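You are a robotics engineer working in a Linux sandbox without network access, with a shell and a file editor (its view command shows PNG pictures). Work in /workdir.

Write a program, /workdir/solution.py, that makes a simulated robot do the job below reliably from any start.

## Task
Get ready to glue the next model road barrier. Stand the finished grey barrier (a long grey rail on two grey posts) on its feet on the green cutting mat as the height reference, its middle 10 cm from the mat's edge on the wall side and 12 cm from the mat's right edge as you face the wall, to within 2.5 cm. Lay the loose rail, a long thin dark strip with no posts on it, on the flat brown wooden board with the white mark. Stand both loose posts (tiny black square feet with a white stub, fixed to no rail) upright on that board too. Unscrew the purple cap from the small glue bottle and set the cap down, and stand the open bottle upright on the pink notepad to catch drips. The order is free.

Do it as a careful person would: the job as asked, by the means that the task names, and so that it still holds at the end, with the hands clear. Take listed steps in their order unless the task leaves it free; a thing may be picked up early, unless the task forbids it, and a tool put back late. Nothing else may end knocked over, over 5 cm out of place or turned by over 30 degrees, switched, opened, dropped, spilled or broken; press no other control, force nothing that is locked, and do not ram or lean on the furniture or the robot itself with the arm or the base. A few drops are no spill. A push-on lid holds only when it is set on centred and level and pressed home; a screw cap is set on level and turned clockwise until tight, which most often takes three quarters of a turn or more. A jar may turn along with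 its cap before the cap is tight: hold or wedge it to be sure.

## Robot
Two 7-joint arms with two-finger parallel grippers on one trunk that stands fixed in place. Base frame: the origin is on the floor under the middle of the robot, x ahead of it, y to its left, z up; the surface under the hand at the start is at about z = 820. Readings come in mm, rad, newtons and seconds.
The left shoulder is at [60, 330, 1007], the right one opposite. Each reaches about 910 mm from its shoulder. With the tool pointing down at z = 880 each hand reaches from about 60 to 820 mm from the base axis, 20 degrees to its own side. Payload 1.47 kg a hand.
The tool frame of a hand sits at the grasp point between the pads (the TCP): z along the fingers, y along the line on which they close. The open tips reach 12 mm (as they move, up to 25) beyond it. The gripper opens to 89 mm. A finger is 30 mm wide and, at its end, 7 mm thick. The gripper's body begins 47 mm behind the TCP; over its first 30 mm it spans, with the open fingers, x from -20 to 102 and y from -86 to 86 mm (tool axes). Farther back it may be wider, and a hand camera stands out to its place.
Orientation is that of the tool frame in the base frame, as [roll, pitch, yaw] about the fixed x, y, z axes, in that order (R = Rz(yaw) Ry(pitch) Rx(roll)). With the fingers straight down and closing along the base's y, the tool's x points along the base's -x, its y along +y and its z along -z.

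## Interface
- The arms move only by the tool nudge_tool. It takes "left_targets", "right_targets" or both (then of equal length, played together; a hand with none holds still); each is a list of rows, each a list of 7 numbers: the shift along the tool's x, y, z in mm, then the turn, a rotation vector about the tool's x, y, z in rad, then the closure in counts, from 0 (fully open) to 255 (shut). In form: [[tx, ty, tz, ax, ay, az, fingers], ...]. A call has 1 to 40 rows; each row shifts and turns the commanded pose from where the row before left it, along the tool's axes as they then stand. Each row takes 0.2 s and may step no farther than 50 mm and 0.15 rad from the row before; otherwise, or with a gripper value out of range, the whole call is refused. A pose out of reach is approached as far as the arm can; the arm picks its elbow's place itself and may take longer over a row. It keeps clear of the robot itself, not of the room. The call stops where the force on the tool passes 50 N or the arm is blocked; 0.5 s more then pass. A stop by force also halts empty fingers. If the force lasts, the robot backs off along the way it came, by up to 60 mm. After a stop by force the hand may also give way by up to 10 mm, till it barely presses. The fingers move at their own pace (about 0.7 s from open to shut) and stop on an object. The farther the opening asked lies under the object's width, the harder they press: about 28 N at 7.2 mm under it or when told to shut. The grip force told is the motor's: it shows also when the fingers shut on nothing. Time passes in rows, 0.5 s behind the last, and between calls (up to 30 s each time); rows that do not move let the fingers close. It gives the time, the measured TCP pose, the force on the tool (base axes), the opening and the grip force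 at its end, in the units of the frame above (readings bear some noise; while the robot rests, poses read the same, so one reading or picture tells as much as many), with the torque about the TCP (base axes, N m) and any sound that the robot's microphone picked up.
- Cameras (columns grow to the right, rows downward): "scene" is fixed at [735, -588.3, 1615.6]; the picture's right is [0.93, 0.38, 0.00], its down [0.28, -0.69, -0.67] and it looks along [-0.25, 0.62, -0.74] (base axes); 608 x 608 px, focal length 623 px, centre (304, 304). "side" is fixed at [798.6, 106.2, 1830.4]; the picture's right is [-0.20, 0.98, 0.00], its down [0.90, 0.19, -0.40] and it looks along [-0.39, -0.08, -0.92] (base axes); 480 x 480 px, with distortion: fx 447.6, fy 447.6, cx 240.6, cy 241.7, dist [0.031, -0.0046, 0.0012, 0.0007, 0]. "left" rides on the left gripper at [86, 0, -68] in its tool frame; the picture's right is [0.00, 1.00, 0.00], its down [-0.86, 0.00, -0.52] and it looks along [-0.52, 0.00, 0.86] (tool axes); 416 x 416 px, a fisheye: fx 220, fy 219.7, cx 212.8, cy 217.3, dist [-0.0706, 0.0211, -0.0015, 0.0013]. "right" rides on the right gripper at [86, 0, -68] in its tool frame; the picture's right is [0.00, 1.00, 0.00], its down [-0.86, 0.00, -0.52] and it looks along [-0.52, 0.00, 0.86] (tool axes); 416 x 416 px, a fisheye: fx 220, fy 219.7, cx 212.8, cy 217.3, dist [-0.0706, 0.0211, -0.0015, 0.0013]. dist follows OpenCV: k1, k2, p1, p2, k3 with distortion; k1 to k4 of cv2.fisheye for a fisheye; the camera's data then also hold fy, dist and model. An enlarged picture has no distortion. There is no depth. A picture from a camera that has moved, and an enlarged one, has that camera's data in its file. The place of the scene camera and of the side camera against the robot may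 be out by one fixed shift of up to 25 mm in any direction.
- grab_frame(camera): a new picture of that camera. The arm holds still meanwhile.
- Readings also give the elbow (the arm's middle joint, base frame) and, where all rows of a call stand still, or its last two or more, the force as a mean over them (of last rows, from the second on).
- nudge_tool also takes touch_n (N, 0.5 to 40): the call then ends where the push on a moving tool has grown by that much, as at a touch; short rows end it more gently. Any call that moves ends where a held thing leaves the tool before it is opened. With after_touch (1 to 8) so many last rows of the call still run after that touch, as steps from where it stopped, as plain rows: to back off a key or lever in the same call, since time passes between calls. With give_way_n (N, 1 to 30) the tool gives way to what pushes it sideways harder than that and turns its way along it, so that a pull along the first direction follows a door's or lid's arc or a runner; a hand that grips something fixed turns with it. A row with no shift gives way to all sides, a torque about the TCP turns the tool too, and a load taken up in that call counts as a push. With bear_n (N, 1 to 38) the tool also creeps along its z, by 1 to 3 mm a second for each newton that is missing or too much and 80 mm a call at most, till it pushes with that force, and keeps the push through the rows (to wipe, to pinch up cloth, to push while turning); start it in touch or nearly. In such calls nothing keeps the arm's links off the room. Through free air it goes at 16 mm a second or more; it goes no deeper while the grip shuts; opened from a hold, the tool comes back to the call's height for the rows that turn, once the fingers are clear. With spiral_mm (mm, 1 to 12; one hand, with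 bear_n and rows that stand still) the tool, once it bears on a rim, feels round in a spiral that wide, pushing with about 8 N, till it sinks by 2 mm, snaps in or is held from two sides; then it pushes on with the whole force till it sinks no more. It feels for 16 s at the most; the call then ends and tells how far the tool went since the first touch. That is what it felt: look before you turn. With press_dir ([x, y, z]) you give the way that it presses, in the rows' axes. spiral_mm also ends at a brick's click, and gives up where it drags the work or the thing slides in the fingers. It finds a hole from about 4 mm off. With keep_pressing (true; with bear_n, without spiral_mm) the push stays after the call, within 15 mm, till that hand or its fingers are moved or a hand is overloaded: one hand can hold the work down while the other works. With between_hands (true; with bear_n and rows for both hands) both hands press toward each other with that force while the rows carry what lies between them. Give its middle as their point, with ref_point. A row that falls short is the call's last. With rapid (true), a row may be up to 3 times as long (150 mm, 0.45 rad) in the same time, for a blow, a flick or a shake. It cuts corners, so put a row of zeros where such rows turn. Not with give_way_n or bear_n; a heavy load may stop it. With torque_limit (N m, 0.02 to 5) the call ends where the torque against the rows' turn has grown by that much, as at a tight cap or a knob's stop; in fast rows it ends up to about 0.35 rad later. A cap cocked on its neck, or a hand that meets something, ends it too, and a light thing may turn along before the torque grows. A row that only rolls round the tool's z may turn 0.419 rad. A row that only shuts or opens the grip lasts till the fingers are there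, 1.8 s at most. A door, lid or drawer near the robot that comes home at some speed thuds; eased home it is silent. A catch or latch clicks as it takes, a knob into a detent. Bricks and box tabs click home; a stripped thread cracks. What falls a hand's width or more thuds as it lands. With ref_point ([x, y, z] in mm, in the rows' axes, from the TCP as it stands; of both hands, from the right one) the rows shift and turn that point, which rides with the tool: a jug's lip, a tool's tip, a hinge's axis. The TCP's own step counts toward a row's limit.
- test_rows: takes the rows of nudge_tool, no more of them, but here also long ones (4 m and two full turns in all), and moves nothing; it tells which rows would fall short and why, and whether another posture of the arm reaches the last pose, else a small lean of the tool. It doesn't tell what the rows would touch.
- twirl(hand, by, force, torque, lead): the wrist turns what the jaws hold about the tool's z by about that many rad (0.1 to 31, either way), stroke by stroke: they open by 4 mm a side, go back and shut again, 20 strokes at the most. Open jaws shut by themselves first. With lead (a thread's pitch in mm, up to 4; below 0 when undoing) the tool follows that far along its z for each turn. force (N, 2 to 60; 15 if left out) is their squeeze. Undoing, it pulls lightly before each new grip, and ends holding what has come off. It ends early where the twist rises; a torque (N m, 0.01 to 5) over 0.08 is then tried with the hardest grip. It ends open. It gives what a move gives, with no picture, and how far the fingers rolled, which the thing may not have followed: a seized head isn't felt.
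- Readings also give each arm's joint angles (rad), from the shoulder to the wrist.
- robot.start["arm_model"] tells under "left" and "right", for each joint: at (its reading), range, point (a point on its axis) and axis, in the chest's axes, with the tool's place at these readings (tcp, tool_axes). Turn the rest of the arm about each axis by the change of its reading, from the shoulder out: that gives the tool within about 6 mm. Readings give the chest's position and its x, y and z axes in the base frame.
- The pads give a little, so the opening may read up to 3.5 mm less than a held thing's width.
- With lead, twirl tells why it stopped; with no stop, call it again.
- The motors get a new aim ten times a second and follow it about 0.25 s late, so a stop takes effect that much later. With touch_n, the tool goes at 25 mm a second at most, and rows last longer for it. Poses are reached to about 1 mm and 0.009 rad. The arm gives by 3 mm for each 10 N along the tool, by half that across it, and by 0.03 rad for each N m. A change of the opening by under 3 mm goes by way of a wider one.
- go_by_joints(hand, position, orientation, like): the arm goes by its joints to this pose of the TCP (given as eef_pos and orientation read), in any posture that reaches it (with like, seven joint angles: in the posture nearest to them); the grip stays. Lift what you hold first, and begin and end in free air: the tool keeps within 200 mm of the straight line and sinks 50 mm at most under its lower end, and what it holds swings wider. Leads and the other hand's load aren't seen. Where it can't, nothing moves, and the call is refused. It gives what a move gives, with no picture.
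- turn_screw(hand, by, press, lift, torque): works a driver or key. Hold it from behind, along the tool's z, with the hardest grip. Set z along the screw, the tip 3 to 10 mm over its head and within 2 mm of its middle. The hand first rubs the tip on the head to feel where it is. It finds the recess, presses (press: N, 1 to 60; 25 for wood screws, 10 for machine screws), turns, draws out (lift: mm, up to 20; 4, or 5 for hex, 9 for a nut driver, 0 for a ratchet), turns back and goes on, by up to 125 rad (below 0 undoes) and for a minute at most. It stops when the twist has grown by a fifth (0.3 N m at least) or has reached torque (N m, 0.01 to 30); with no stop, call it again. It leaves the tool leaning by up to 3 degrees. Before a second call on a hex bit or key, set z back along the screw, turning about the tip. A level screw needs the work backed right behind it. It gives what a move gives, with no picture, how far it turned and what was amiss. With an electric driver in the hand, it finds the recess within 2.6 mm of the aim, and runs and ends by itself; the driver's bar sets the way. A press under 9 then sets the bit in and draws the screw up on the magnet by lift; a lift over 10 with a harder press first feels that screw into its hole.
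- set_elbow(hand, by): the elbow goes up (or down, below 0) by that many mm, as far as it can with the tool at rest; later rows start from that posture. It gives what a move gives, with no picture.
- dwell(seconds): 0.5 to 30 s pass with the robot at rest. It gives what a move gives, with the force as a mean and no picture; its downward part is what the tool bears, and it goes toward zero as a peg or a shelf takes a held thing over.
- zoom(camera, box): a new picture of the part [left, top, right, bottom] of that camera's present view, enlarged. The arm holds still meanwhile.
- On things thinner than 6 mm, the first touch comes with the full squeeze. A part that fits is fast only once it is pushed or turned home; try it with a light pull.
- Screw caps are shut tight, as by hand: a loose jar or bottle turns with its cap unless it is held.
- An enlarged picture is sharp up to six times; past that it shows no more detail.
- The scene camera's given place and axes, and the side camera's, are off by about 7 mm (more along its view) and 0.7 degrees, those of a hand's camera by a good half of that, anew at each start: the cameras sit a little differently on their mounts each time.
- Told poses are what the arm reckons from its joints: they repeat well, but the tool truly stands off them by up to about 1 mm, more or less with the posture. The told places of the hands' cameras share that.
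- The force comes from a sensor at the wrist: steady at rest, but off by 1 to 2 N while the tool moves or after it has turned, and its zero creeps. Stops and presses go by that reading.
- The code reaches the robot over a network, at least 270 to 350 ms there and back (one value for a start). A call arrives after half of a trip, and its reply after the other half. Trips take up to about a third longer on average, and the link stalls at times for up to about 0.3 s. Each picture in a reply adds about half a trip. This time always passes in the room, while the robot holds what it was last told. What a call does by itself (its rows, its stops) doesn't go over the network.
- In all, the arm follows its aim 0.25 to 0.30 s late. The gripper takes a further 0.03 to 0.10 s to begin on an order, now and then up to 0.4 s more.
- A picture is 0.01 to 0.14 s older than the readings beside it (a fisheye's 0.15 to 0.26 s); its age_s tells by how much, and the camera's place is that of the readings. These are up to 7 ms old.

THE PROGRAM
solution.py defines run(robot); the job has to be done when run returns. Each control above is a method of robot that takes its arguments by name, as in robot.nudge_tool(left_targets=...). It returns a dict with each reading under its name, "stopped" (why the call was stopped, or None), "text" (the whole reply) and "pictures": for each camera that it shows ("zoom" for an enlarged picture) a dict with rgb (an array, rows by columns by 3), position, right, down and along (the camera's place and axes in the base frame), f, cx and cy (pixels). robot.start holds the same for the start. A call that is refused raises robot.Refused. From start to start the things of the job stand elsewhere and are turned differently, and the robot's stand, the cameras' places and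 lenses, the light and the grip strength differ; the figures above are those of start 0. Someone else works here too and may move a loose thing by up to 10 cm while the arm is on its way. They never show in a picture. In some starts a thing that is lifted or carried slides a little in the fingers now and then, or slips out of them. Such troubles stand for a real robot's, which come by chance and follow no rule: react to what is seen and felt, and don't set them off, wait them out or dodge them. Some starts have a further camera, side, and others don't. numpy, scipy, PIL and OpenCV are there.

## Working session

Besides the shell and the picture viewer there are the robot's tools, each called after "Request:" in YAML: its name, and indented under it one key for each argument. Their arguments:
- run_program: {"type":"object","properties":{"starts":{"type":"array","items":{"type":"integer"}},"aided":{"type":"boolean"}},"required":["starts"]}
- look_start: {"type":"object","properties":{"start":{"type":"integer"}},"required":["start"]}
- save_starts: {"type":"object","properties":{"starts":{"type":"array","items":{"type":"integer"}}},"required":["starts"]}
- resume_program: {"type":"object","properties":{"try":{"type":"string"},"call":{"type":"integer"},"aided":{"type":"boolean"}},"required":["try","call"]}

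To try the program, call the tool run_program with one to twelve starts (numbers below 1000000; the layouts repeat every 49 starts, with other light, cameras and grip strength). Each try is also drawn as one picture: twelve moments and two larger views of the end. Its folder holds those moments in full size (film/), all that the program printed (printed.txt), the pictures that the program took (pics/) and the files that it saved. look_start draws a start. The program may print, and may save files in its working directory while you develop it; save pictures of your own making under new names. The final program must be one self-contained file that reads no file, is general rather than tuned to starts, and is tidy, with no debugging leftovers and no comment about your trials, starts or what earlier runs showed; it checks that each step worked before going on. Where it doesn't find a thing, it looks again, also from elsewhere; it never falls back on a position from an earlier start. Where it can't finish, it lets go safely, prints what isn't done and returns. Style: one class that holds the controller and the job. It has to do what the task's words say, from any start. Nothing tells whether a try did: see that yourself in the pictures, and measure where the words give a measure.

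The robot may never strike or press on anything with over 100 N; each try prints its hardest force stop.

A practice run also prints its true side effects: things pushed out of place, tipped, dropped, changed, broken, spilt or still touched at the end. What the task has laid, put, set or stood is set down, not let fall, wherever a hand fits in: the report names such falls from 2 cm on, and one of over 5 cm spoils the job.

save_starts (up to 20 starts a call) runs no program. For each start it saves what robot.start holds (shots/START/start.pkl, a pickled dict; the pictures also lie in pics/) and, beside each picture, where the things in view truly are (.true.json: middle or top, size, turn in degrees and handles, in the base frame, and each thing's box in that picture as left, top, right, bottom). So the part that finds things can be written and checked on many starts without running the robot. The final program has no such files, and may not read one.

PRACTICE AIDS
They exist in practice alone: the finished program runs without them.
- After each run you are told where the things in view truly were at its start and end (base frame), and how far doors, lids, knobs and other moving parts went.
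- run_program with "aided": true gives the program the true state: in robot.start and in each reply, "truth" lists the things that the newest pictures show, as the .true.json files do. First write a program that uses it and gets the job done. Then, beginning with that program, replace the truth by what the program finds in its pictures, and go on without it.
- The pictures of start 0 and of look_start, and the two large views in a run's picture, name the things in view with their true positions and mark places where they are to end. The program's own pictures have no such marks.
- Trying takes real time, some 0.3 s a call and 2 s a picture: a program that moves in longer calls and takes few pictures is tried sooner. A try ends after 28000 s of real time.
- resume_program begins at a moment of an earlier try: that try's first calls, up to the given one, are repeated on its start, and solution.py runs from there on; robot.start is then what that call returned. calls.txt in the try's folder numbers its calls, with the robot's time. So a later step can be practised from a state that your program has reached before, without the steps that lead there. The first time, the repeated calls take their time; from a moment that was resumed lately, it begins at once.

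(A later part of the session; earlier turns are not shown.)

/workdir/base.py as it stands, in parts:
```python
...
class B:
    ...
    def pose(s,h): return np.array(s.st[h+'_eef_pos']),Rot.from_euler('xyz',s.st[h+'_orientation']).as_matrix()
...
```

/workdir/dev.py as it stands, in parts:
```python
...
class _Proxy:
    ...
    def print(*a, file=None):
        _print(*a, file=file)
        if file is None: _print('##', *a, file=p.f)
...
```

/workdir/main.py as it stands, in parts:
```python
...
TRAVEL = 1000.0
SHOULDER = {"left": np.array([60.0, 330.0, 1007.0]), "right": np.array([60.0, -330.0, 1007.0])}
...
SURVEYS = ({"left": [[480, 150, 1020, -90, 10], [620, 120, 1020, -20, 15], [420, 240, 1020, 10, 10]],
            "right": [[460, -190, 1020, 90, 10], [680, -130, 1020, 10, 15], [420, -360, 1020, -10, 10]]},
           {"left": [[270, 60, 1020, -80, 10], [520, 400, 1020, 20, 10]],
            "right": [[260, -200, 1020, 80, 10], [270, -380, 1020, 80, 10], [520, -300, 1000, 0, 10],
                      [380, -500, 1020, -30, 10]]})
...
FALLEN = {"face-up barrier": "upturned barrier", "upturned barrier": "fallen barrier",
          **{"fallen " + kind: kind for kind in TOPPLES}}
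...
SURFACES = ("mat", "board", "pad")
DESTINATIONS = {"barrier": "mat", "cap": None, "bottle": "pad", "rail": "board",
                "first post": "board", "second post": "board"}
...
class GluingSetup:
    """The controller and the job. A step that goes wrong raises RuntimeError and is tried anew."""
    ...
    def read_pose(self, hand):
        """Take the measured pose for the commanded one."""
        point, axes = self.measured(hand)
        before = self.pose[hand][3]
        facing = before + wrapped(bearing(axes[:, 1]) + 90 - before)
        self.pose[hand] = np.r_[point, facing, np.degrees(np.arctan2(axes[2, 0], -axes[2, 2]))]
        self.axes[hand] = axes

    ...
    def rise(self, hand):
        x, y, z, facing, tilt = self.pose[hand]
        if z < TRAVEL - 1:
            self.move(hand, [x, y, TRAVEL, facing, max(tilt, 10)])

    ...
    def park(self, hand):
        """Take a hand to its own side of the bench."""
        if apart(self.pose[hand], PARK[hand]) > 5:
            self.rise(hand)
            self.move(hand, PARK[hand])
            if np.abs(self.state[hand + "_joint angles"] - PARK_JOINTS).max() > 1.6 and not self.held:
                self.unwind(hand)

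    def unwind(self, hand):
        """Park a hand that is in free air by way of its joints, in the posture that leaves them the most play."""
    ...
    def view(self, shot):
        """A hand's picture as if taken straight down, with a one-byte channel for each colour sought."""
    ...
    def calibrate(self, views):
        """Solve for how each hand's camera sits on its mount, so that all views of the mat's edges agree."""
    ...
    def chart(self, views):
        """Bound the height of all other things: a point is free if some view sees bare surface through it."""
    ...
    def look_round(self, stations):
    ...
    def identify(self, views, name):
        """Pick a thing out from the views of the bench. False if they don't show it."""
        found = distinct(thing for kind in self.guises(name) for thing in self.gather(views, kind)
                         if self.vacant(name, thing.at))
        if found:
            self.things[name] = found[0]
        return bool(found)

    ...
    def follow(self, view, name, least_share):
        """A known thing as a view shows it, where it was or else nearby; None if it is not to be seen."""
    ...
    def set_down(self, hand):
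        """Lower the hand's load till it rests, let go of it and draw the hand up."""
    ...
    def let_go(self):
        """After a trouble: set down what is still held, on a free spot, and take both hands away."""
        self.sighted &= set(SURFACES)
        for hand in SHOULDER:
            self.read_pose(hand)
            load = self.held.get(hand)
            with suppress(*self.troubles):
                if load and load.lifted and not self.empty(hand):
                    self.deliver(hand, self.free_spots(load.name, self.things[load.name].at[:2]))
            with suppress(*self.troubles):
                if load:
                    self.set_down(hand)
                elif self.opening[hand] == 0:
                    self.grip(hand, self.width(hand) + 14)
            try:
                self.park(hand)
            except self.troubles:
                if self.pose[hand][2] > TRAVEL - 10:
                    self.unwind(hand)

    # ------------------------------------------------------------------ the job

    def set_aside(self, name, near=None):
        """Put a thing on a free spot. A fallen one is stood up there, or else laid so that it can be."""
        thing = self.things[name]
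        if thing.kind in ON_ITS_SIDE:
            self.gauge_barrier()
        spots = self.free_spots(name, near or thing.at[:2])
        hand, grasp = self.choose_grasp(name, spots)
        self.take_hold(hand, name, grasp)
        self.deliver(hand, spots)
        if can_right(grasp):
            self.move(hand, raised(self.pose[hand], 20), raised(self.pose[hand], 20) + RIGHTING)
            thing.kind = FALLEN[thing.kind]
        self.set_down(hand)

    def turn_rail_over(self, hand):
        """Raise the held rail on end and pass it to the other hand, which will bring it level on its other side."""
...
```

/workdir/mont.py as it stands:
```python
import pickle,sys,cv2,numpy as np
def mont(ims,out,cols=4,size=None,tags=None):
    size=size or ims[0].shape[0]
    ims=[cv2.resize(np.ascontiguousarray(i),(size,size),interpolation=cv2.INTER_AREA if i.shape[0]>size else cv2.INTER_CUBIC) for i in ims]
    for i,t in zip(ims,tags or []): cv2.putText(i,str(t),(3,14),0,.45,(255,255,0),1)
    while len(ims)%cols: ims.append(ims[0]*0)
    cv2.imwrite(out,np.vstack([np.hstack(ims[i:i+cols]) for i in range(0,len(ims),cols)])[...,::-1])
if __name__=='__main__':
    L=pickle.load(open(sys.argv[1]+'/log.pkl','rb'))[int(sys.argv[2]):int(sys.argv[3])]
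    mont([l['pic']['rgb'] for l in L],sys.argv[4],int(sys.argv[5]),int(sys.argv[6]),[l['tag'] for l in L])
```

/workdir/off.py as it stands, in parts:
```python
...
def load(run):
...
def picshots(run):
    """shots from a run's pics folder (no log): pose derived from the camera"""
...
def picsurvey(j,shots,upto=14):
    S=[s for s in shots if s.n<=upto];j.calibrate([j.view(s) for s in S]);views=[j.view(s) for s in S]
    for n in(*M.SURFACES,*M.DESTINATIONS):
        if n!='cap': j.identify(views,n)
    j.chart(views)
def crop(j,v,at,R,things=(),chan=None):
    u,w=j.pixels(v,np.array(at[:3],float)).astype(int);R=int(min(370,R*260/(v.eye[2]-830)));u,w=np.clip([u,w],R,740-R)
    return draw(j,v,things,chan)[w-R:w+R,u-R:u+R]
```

```bash
cd /workdir && cat ed.py && python3 - <<'E'
s=open('main.py').read()
a='''            try:
                self.park(hand)
            except self.troubles:
                if self.pose[hand][2] > TRAVEL - 10:
                    self.unwind(hand)
'''
b='''            for _ in range(8):                # with a joint at its end, the hand gains only a little each time
                with suppress(*self.troubles):
                    self.rise(hand)
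            try:
                self.park(hand)
            except self.troubles:
                if self.pose[hand][2] > TRAVEL - 10:
                    self.unwind(hand)
'''
assert a in s; s=s.replace(a,b)
a='''            thing.kind = FALLEN[thing.kind]
        self.set_down(hand)
'''
b='''            thing.kind = FALLEN[thing.kind]
        self.set_down(hand)
        self.park(hand)
'''
assert a in s; s=s.replace(a,b)
open('main.py','w').write(s)
E
cat mkres.py; cat runs/030_start30/printed.txt; ls my/fake28; grep -n grab_frame runs/030_start30/calls.txt | cut -c1-60 | tail -40
```

```text
def sub(*pairs,f='main.py'):
    s=open(f).read()
    for a,b in zip(pairs[::2],pairs[1::2]):
        assert s.count(a)==1,(s.count(a),a)
        s=s.replace(a,b)
    open(f,'w').write(s)
def method(name,new,f='main.py'):
    """replace a whole method (with decorator) by new text"""
    import re
    s=open(f).read()
    m=re.search(r'(    @\w+\n)?    def '+name+r'\(.*?\n(?=\n    (def |@|# ---)|\n\ndef |\Z)',s,re.S);assert m,name
    open(f,'w').write(s[:m.start()]+(new.strip('\n')+'\n' if new.strip() else '')+s[m.end()+(0 if new.strip() else 1):])
"""mkres.py run picture_call -> hook text that restores the belief"""
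import sys,pickle,zlib,base64
run,n=sys.argv[1],int(sys.argv[2]);L=pickle.load(open(run+'/log.pkl','rb'))
b=base64.b64encode(zlib.compress(pickle.dumps((L[n][2]['belief'],pickle.load(open(run+'/chart.pkl','rb')),L[0][2]['arm_model']))))
print(f'''
import pickle as _p, zlib as _z, base64 as _b
_B,_C,_A=_p.loads(_z.decompress(_b.b64decode({b!r})))
_init=GluingSetup.__init__
def _i(self,robot):
    robot.start.setdefault('arm_model',_A); _init(self,robot)
    self.things,self.held,self.lens_error,_,_=_p.loads(_B); self.clutter,self.on_table=_C
    for h in SHOULDER: self.pose[h][3]=0; self.read_pose(h)
GluingSetup.__init__=_i; GluingSetup.survey=lambda self:None
''')
Trouble: the barrier slipped out of the fingers
Trouble: stopped in row 8 (right hand): the held thing left the tool; the commanded pose is now the measured one
Trouble: no hand can take the rail to its place
Trouble: no hand can take the rail to its place
Trouble: no hand can take the rail to its place
Trouble: no hand can take the rail to its place
Trouble: no hand can take the rail to its place
Trouble: no hand can take the rail to its place
Trouble: no hand can take the rail to its place
Trouble: no hand can take the rail to its place
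Not seen in its place: rail
chart.pkl
log.pkl
138:138 325.4 s grab_frame
146:146 339.5 s grab_frame
152:152 353.4 s grab_frame
154:154 356.7 s grab_frame
162:162 369.8 s grab_frame
168:168 382.9 s grab_frame
170:170 386.6 s grab_frame
174:174 396.0 s grab_frame
181:181 410.8 s grab_frame
188:188 424.8 s grab_frame
191:191 432.5 s grab_frame
193:193 436.2 s grab_frame
197:197 444.0 s grab_frame
199:199 447.6 s grab_frame
201:201 449.9 s grab_frame
203:203 452.4 s grab_frame
207:207 458.1 s grab_frame
209:209 460.5 s grab_frame
211:211 463.0 s grab_frame
215:215 469.8 s grab_frame
217:217 473.2 s grab_frame
221:221 481.6 s grab_frame
223:223 485.3 s grab_frame
227:227 491.8 s grab_frame
229:229 494.9 s grab_frame
231:231 497.5 s grab_frame
235:235 503.3 s grab_frame
237:237 505.6 s grab_frame
239:239 508.2 s grab_frame
243:243 515.1 s grab_frame
245:245 518.6 s grab_frame
249:249 528.6 s grab_frame
251:251 532.4 s grab_frame
255:255 538.9 s grab_frame
257:257 542.0 s grab_frame
259:259 544.7 s grab_frame
263:263 550.6 s grab_frame
265:265 553.0 s grab_frame
267:267 555.5 s grab_frame
271:271 562.2 s grab_frame
```

```bash
cd /workdir && tail -3 runs/030_start30/calls.txt; sed -n 186,200p runs/030_start30/calls.txt | cut -c1-150; python3 - <<'E'
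import pickle,zlib,base64
A=pickle.load(open('runs/034_start30/log.pkl','rb'))[0][2]['arm_model']
open('my/hook30.py','w').write(f'''
_A={A!r}
_init=GluingSetup.__init__
def _i(self,robot):
    robot.start.setdefault('arm_model',_A); _init(self,robot)
    for h in SHOULDER: self.pose[h][3]=0; self.read_pose(h)
def _survey(self):
    shots=self.look_round(SURVEYS[0]); self.calibrate([self.view(s) for s in shots]); views=[self.view(s) for s in shots]
    for n in (*SURFACES,*DESTINATIONS):
        if n=='bottle': self.things[n]=SimpleNamespace(kind='open bottle',at=np.array([440.,-451,830,0]))
        else: print(n,self.identify(views,n))
    self.chart(views)
GluingSetup.__init__=_i; GluingSetup.survey=_survey
''')
E
cat main.py my/hook30.py dev.py > solution.py; python3 -c "import solution"
```

```text
271 562.2 s grab_frame
272 563.8 s nudge_tool
273 567.1 s nudge_tool
186 421.9 s nudge_tool
187 424.4 s nudge_tool
188 424.8 s grab_frame
189 430.7 s nudge_tool
190 432.2 s set_elbow
191 432.5 s grab_frame
192 435.9 s nudge_tool
193 436.2 s grab_frame
194 437.8 s nudge_tool
195 440.3 s nudge_tool
196 443.6 s nudge_tool
197 444.0 s grab_frame
198 447.2 s nudge_tool
199 447.6 s grab_frame
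200 449.6 s nudge_tool
```

Request:
resume_program:
  try: "030_start30"
  call: 273
  aided: true

```text
start 30: the program ran to its end; ended at 797 s after 110 calls; force stops 0; side effects: none; picture: runs/035_start30/film.png
truly, at the start (base frame, mm): grey model barrier middle [378.0, -11.0, 829.0], turned -90.0 degrees; cutting mat middle [765.0, 50.0, 821.0], turned -90.0 degrees; barrier rail middle [430.0, 330.0, 852.0], turned -90.0 degrees; diorama base board middle [541.0, 60.0, 824.0], turned -86.0 degrees; super glue bottle middle [530.0, -110.0, 862.0], turned -90.0 degrees; sticky notes middle [439.0, -451.0, 825.0], turned -46.0 degrees; barrier post middle [396.0, 151.0, 829.0], turned -48.0 degrees; barrier post middle [450.0, 86.0, 829.0], turned -20.0 degrees; super glue cap middle [530.0, -110.0, 892.0], turned -90.0 degrees; pigment dish middle [650.0, -240.0, 826.0], turned -90.0 degrees; sanding block middle [430.0, 330.0, 835.0], turned 0.0 degrees
truly, at the end (base frame, mm): grey model barrier middle [816.0, -57.0, 832.0], turned -150.0 degrees; cutting mat middle [765.0, 50.0, 821.0], turned -90.0 degrees; barrier rail middle [569.0, 62.0, 831.0], turned -86.0 degrees; diorama base board middle [541.0, 60.0, 824.0], turned -86.0 degrees; super glue bottle middle [439.0, -451.0, 872.0], turned -98.0 degrees; sticky notes middle [439.0, -451.0, 825.0], turned -46.0 degrees; barrier post middle [527.0, -21.0, 838.0], turned -26.0 degrees; barrier post middle [516.0, 138.0, 838.0], turned -27.0 degrees; sanding block middle [430.0, 330.0, 835.0], turned 0.0 degrees; primer spray button middle [680.0, -535.0, 972.0], slid to -0.0 (shut 0.0, open 3.0); rusty model barrier middle [650.0, 510.0, 829.0], turned -90.0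 degrees; primer can middle [680.0, -535.0, 891.0], turned -90.0 degrees; scouring sponge middle [680.0, -430.0, 836.0]; super glue cap middle [451.0, -96.0, 836.0], turned 165.0 degrees; pigment dish middle [650.0, -240.0, 826.0], turned -90.0 degrees; pencil middle [740.0, 315.0, 824.0], turned 2.0 degrees
truly, parts that move: primer spray button slides from 0 (shut) to 3 (open) mm: -0 at the start, -0 to -0 on the way, -0 at the end; height gauge head slides from 0 (shut) to 95 (open) mm: 60 at the start, 60 to 60 on the way, 60 at the end
mat True
board True
pad True
barrier True
cap True
rail True
first post True
second post True
Trouble: no hand can take the rail to its place
Everything is in its place.
```

```bash
cd /workdir && cp main.py my/main_v13.py && cp main.py solution.py && python3 -c "import solution" && python3 -m pyflakes solution.py 2>/dev/null
```

```text
(no output)
```

Request:
run_program:
  starts: [34,35,36,37,38]

```text
start 34: the program ran to its end; ended at 416 s after 184 calls; force stops 0; side effects: none; picture: runs/036_start34/film.png
truly, at the start (base frame, mm): grey model barrier middle [447.0, -308.0, 829.0], turned -90.0 degrees; cutting mat middle [765.0, -50.0, 821.0], turned -90.0 degrees; barrier rail middle [430.0, 230.0, 852.0], turned -90.0 degrees; diorama base board middle [540.0, 0.0, 824.0], turned -90.0 degrees; super glue bottle middle [530.0, -210.0, 862.0], turned -90.0 degrees; sticky notes middle [543.0, -575.0, 825.0], turned -6.0 degrees; barrier post middle [359.0, 11.0, 829.0], turned -81.0 degrees; barrier post middle [461.0, -11.0, 829.0], turned -80.0 degrees; super glue cap middle [530.0, -210.0, 892.0], turned -90.0 degrees; sanding block middle [430.0, 230.0, 835.0], turned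 0.0 degrees; pigment dish middle [650.0, -340.0, 826.0], turned -90.0 degrees
truly, at the end (base frame, mm): grey model barrier middle [816.0, -154.0, 832.0], turned -150.0 degrees; cutting mat middle [765.0, -50.0, 821.0], turned -90.0 degrees; barrier rail middle [515.0, 1.0, 831.0], turned -90.0 degrees; diorama base board middle [540.0, 0.0, 824.0], turned -90.0 degrees; super glue bottle middle [544.0, -576.0, 872.0], turned -136.0 degrees; sticky notes middle [543.0, -575.0, 825.0], turned -6.0 degrees; barrier post middle [563.0, 79.0, 838.0], turned -62.0 degrees; barrier post middle [562.0, -82.0, 838.0], turned -60.0 degrees; sanding block middle [430.0, 230.0, 835.0], turned 0.0 degrees; super glue cap middle [451.0, -175.0, 836.0], turned -110.0 degrees; rusty model barrier middle [650.0, 410.0, 829.0], turned -90.0 degrees; pigment dish middle [650.0, -340.0, 826.0], turned -90.0 degrees; scouring sponge middle [680.0, -530.0, 836.0]; primer spray button middle [680.0, -635.0, 972.0], slid to -0.0 (shut 0.0, open 3.0); primer can middle [680.0, -635.0, 891.0], turned -90.0 degrees; red paint brush middle [730.0, -410.0, 825.0], turned 0.0 degrees
truly, parts that move: primer spray button slides from 0 (shut) to 3 (open) mm: -0 at the start, -0 to -0 on the way, -0 at the end; height gauge head slides from 0 (shut) to 95 (open) mm: 60 at the start, 60 to 60 on the way, 60 at the end
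Everything is in its place.

start 35: the program ran to its end; ended at 436 s after 186 calls; force stops 0; side effects: none; picture: runs/036_start35/film.png
truly, at the start (base frame, mm): grey model barrier middle [449.0, -137.0, 829.0], turned -90.0 degrees; cutting mat middle [765.0, 0.0, 821.0], turned -90.0 degrees; barrier rail middle [430.0, 280.0, 852.0], turned -90.0 degrees; diorama base board middle [540.0, 50.0, 824.0], turned -90.0 degrees; super glue bottle middle [530.0, -160.0, 862.0], turned -90.0 degrees; sticky notes middle [542.0, -265.0, 825.0], turned 145.0 degrees; barrier post middle [459.0, 47.0, 829.0], turned 147.0 degrees; barrier post middle [380.0, -54.0, 829.0], turned 80.0 degrees; super glue cap middle [530.0, -160.0, 892.0], turned -90.0 degrees; pigment dish middle [650.0, -290.0, 826.0], turned -90.0 degrees; sanding block middle [430.0, 280.0, 835.0], turned 0.0 degrees
truly, at the end (base frame, mm): grey model barrier middle [816.0, -107.0, 832.0], turned -150.0 degrees; cutting mat middle [765.0, 0.0, 821.0], turned -90.0 degrees; barrier rail middle [516.0, 50.0, 831.0], turned -90.0 degrees; diorama base board middle [540.0, 50.0, 824.0], turned -90.0 degrees; super glue bottle middle [544.0, -264.0, 872.0], turned -94.0 degrees; sticky notes middle [542.0, -265.0, 825.0], turned 145.0 degrees; barrier post middle [561.0, 128.0, 838.0], turned 150.0 degrees; barrier post middle [562.0, -31.0, 838.0], turned 58.0 degrees; sanding block middle [430.0, 280.0, 835.0], turned 0.0 degrees; rusty model barrier middle [650.0, 460.0, 829.0], turned -90.0 degrees; pigment dish middle [650.0, -290.0, 826.0], turned -90.0 degrees; super glue cap middle [448.0, -110.0, 836.0], turned -109.0 degrees; scouring sponge middle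 [680.0, -480.0, 836.0]; primer can middle [680.0, -585.0, 891.0], turned -90.0 degrees; black pigment brush middle [730.0, -395.0, 825.0], turned 0.0 degrees; red paint brush middle [730.0, -360.0, 825.0], turned 0.0 degrees
truly, parts that move: primer spray button slides from 0 (shut) to 3 (open) mm: -0 at the start, -0 to -0 on the way, -0 at the end; height gauge head slides from 0 (shut) to 95 (open) mm: 60 at the start, 60 to 60 on the way, 60 at the end
Trouble: the fingers met something on their way to the barrier
Everything is in its place.

start 36: the program ran to its end; ended at 406 s after 179 calls; force stops 0; side effects: none; picture: runs/036_start36/film.png
truly, at the start (base frame, mm): grey model barrier middle [510.0, -27.0, 829.0], turned -90.0 degrees; cutting mat middle [815.0, 50.0, 821.0], turned -90.0 degrees; barrier rail middle [480.0, 330.0, 852.0], turned -90.0 degrees; diorama base board middle [590.0, 100.0, 824.0], turned -90.0 degrees; super glue bottle middle [580.0, -110.0, 862.0], turned -90.0 degrees; sticky notes middle [441.0, -384.0, 825.0], turned 19.0 degrees; barrier post middle [451.0, 160.0, 829.0], turned -88.0 degrees; barrier post middle [458.0, -2.0, 829.0], turned -157.0 degrees; super glue cap middle [580.0, -110.0, 892.0], turned -90.0 degrees; sanding block middle [480.0, 330.0, 835.0], turned 0.0 degrees; pigment dish middle [700.0, -240.0, 826.0], turned -90.0 degrees
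truly, at the end (base frame, mm): grey model barrier middle [866.0, -53.0, 832.0], turned 0.0 degrees; cutting mat middle [815.0, 50.0, 821.0], turned -90.0 degrees; barrier rail middle [563.0, 99.0, 831.0], turned -90.0 degrees; diorama base board middle [590.0, 100.0, 824.0], turned -90.0 degrees; super glue bottle middle [444.0, -384.0, 872.0], turned -90.0 degrees; sticky notes middle [441.0, -384.0, 825.0], turned 19.0 degrees; barrier post middle [612.0, 182.0, 838.0], turned -90.0 degrees; barrier post middle [611.0, 21.0, 838.0], turned -150.0 degrees; sanding block middle [480.0, 330.0, 835.0], turned 0.0 degrees; primer spray button middle [730.0, -535.0, 972.0], slid to -0.0 (shut 0.0, open 3.0); rusty model barrier middle [700.0, 510.0, 829.0], turned -90.0 degrees; primer can middle [730.0, -535.0, 891.0], turned -90.0 degrees; scouring sponge middle [730.0, -430.0, 836.0]; pigment dish middle [700.0, -240.0, 826.0], turned -90.0 degrees; super glue cap middle [500.0, -63.0, 836.0], turned -164.0 degrees
truly, parts that move: primer spray button slides from 0 (shut) to 3 (open) mm: -0 at the start, -0 to -0 on the way, -0 at the end
Everything is in its place.

start 37: the program ran to its end; ended at 419 s after 183 calls; force stops 0; side effects: none; picture: runs/036_start37/film.png
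truly, at the start (base frame, mm): grey model barrier middle [411.0, -136.0, 829.0], turned -90.0 degrees; cutting mat middle [815.0, -50.0, 821.0], turned -90.0 degrees; barrier rail middle [480.0, 230.0, 852.0], turned -90.0 degrees; diorama base board middle [590.0, 0.0, 824.0], turned -90.0 degrees; super glue bottle middle [580.0, -210.0, 862.0], turned -90.0 degrees; sticky notes middle [518.0, -570.0, 825.0], turned -68.0 degrees; barrier post middle [495.0, 44.0, 829.0], turned 144.0 degrees; barrier post middle [444.0, -106.0, 829.0], turned -93.0 degrees; sanding block middle [480.0, 230.0, 835.0], turned 0.0 degrees; super glue cap middle [580.0, -210.0, 892.0], turned -90.0 degrees
truly, at the end (base frame, mm): grey model barrier middle [866.0, -157.0, 832.0], turned -150.0 degrees; cutting mat middle [815.0, -50.0, 821.0], turned -90.0 degrees; barrier rail middle [562.0, 1.0, 831.0], turned -90.0 degrees; diorama base board middle [590.0, 0.0, 824.0], turned -90.0 degrees; super glue bottle middle [518.0, -569.0, 872.0], turned -108.0 degrees; sticky notes middle [518.0, -570.0, 825.0], turned -68.0 degrees; barrier post middle [611.0, 78.0, 838.0], turned 149.0 degrees; barrier post middle [611.0, -81.0, 838.0], turned -90.0 degrees; sanding block middle [480.0, 230.0, 835.0], turned 0.0 degrees; super glue cap middle [498.0, -174.0, 836.0], turned -170.0 degrees; rusty model barrier middle [700.0, 410.0, 829.0], turned -90.0 degrees; pigment dish middle [700.0, -340.0, 826.0], turned -90.0 degrees; scouring sponge middle [730.0, -530.0, 836.0]; primer spray button middle [730.0, -635.0, 972.0], slid to -0.0 (shut 0.0, open 3.0); primer can middle [730.0, -635.0, 891.0], turned -90.0 degrees
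truly, parts that move: primer spray button slides from 0 (shut) to 3 (open) mm: -0 at the start, -0 to -0 on the way, -0 at the end; height gauge head slides from 0 (shut) to 95 (open) mm: 60 at the start, 60 to 60 on the way, 60 at the end
Everything is in its place.

start 38: the program ran to its end; ended at 389 s after 171 calls; force stops 0; side effects: none; picture: runs/036_start38/film.png
truly, at the start (base frame, mm): grey model barrier middle [402.0, -225.0, 829.0], turned -90.0 degrees; cutting mat middle [815.0, 0.0, 821.0], turned -90.0 degrees; barrier rail middle [480.0, 280.0, 852.0], turned -90.0 degrees; diorama base board middle [595.0, 12.0, 824.0], turned 82.0 degrees; super glue bottle middle [580.0, -160.0, 862.0], turned -90.0 degrees; sticky notes middle [535.0, -255.0, 825.0], turned -166.0 degrees; barrier post middle [447.0, 76.0, 829.0], turned 36.0 degrees; barrier post middle [406.0, -43.0, 829.0], turned 91.0 degrees; super glue cap middle [580.0, -160.0, 892.0], turned -90.0 degrees; sanding block middle [480.0, 280.0, 835.0], turned 0.0 degrees; pigment dish middle [700.0, -290.0, 826.0], turned -90.0 degrees
truly, at the end (base frame, mm): grey model barrier middle [866.0, -104.0, 832.0], turned -150.0 degrees; cutting mat middle [815.0, 0.0, 821.0], turned -90.0 degrees; barrier rail middle [568.0, 17.0, 831.0], turned -98.0 degrees; diorama base board middle [595.0, 12.0, 824.0], turned 82.0 degrees; super glue bottle middle [537.0, -255.0, 872.0], turned -95.0 degrees; sticky notes middle [535.0, -255.0, 825.0], turned -166.0 degrees; barrier post middle [627.0, 88.0, 838.0], turned 52.0 degrees; barrier post middle [605.0, -71.0, 838.0], turned 112.0 degrees; sanding block middle [480.0, 280.0, 835.0], turned 0.0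 degrees; super glue cap middle [482.0, -143.0, 836.0], turned -109.0 degrees; rusty model barrier middle [700.0, 460.0, 829.0], turned -90.0 degrees; primer spray button middle [730.0, -585.0, 972.0], slid to -0.0 (shut 0.0, open 3.0); pigment dish middle [700.0, -290.0, 826.0], turned -90.0 degrees; scouring sponge middle [730.0, -480.0, 836.0]; primer can middle [730.0, -585.0, 891.0], turned -90.0 degrees
truly, parts that move: primer spray button slides from 0 (shut) to 3 (open) mm: -0 at the start, -0 to -0 on the way, -0 at the end
Everything is in its place.
```

View /workdir/runs/036_start35/film.png

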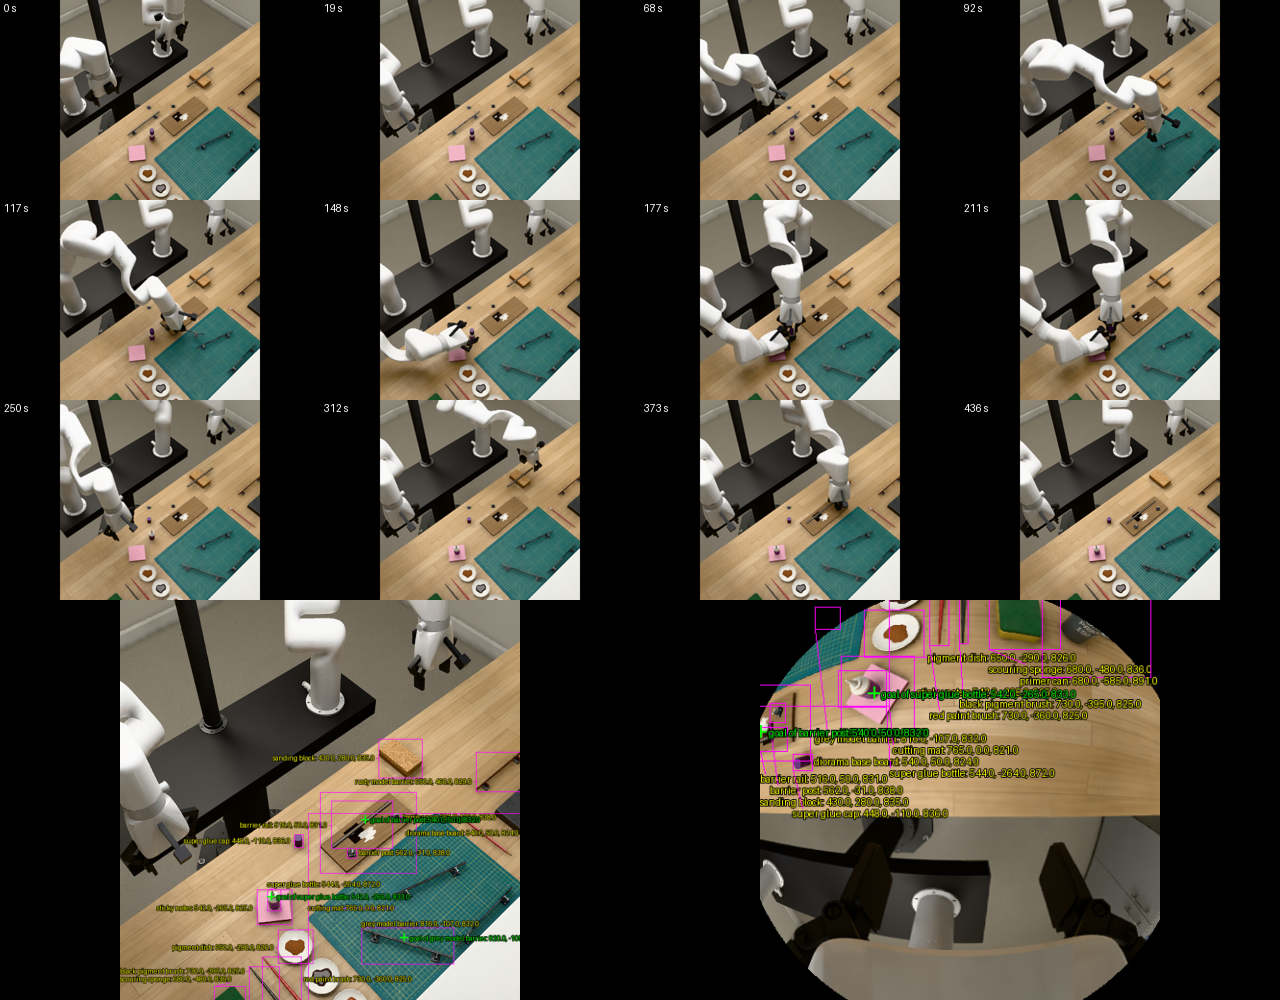

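```bash
cd /workdir && sed -n 12,36p runs/036_start35/calls.txt; ls runs/036_start35 runs/036_start35/pics | head -60
```

```text
12 26.6 s grab_frame
13 29.7 s nudge_tool
14 30.1 s grab_frame
15 61.9 s nudge_tool
16 62.3 s grab_frame
17 66.2 s nudge_tool
18 67.8 s set_elbow
19 68.2 s grab_frame
20 72.4 s nudge_tool
21 74.2 s set_elbow
22 74.6 s grab_frame
23 76.2 s nudge_tool
24 78.1 s nudge_tool
25 81.5 s nudge_tool
26 83.4 s nudge_tool
27 87.0 s nudge_tool
28 91.9 s nudge_tool
29 92.3 s grab_frame
30 96.1 s nudge_tool
31 96.5 s grab_frame
32 102.7 s nudge_tool
33 103.1 s grab_frame
34 104.6 s nudge_tool
35 106.6 s nudge_tool
36 109.5 s nudge_tool
runs/036_start35:
calls.txt
film
film.png
pics
printed.txt
solution.py

runs/036_start35/pics:
000_left.json
000_left.png
000_right.json
000_right.png
000_scene.json
000_scene.png
000_side.json
000_side.png
004_left.json
004_left.png
007_left.json
007_left.png
009_left.json
009_left.png
013_right.json
013_right.png
016_right.json
016_right.png
018_right.json
018_right.png
021_right.json
021_right.png
025_right.json
025_right.png
029_right.json
029_right.png
038_right.json
038_right.png
041_right.json
041_right.png
044_right.json
044_right.png
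056_right.json
056_right.png
064_right.json
064_right.png
066_right.json
066_right.png
070_right.json
070_right.png
117_right.json
117_right.png
120_right.json
120_right.png
122_right.json
122_right.png
131_right.json
131_right.png
138_right.json
138_right.png
143_left.json
```

```bash
cd /workdir && cat > my/t35.py <<'E'
import sys; sys.path.insert(0,'.')
from off import *
j,shots=picshots('runs/036_start35');picsurvey(j,shots)
print({k:(t.kind,t.at) for k,t in j.things.items()});print(j.lens_error)
ims=[];tags=[]
for s in shots:
    if 15<s.n<34:
        j.state=s.state;v=j.view(s);f=j.follow(v,'barrier',.35)
        print(s.n,s.state,f and (f.kind,f.at,f.score,f.share))
        if f: ims.append(crop(j,v,f.at,130,[f]));tags.append(str(s.n));j.things['barrier'].at=f.at
mont(ims,'my/a.png',2,600,tags)
E
python3 my/t35.py
```

```text
{'mat': ('mat', array([766.9,  -1. , 820. ,  89.8])), 'board': ('board', array([542. ,  51. , 820. ,  89.7])), 'pad': ('pad', array([ 542.4, -266.4,  820. ,   55.6])), 'barrier': ('barrier', array([ 449. , -136.3,  820. ,  269.8])), 'bottle': ('bottle', array([ 530.7, -160.2,  820. ,    0. ])), 'rail': ('rail', array([432.5, 279.1, 848.9,  89.7])), 'first post': ('post', array([459.9,  48.2, 820. ,  55.8])), 'second post': ('post', array([380. , -53. , 820. ,  76.3]))}
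{'left': array([-1.3,  0.6, -0.8,  0. ,  0. ,  0. ]), 'right': array([-3.1,  2.9, -0.5,  0. ,  0. ,  0. ])}
16 {'right_eef_pos': array([691.3, -35.8, 973.8]), 'right_orientation': array([ 3.1, -0.3,  0.4]), 'right_grip_width': 88.8} None
19 {'right_eef_pos': array([ 392.1, -164.7,  973.1]), 'right_orientation': array([ 3.1, -0.3,  0.5]), 'right_grip_width': 88.8} ('barrier', array([ 449.6, -136.6,  820. ,  270. ]), np.float64(0.9064234222537423), np.float64(1.0))
22 {'right_eef_pos': array([ 442.4, -142.2,  908.1]), 'right_orientation': array([ 3.1, -0.4,  1.6]), 'right_grip_width': 88.8} ('barrier', array([ 447.8, -137.8,  820. ,  270. ]), np.float64(0.9129000286564234), np.float64(0.8562063861281455))
29 {'right_eef_pos': array([691. , -35.9, 973.4]), 'right_orientation': array([ 3.1, -0.3,  0.4]), 'right_grip_width': 88.8} None
31 {'right_eef_pos': array([ 390.5, -165.9,  973.9]), 'right_orientation': array([ 3.1, -0.3,  0.5]), 'right_grip_width': 88.8} ('barrier', array([431.6, -62.9, 820. , 268. ]), np.float64(0.9005554757260806), np.float64(1.0))
33 {'right_eef_pos': array([423.9, -67.8, 897.9]), 'right_orientation': array([ 3.1, -0.4,  1.5]), 'right_grip_width': 88.8} ('barrier', array([430.3, -64.4, 820. , 267.9]), np.float64(0.9177064801348906), np.float64(0.8034821085032705))
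```

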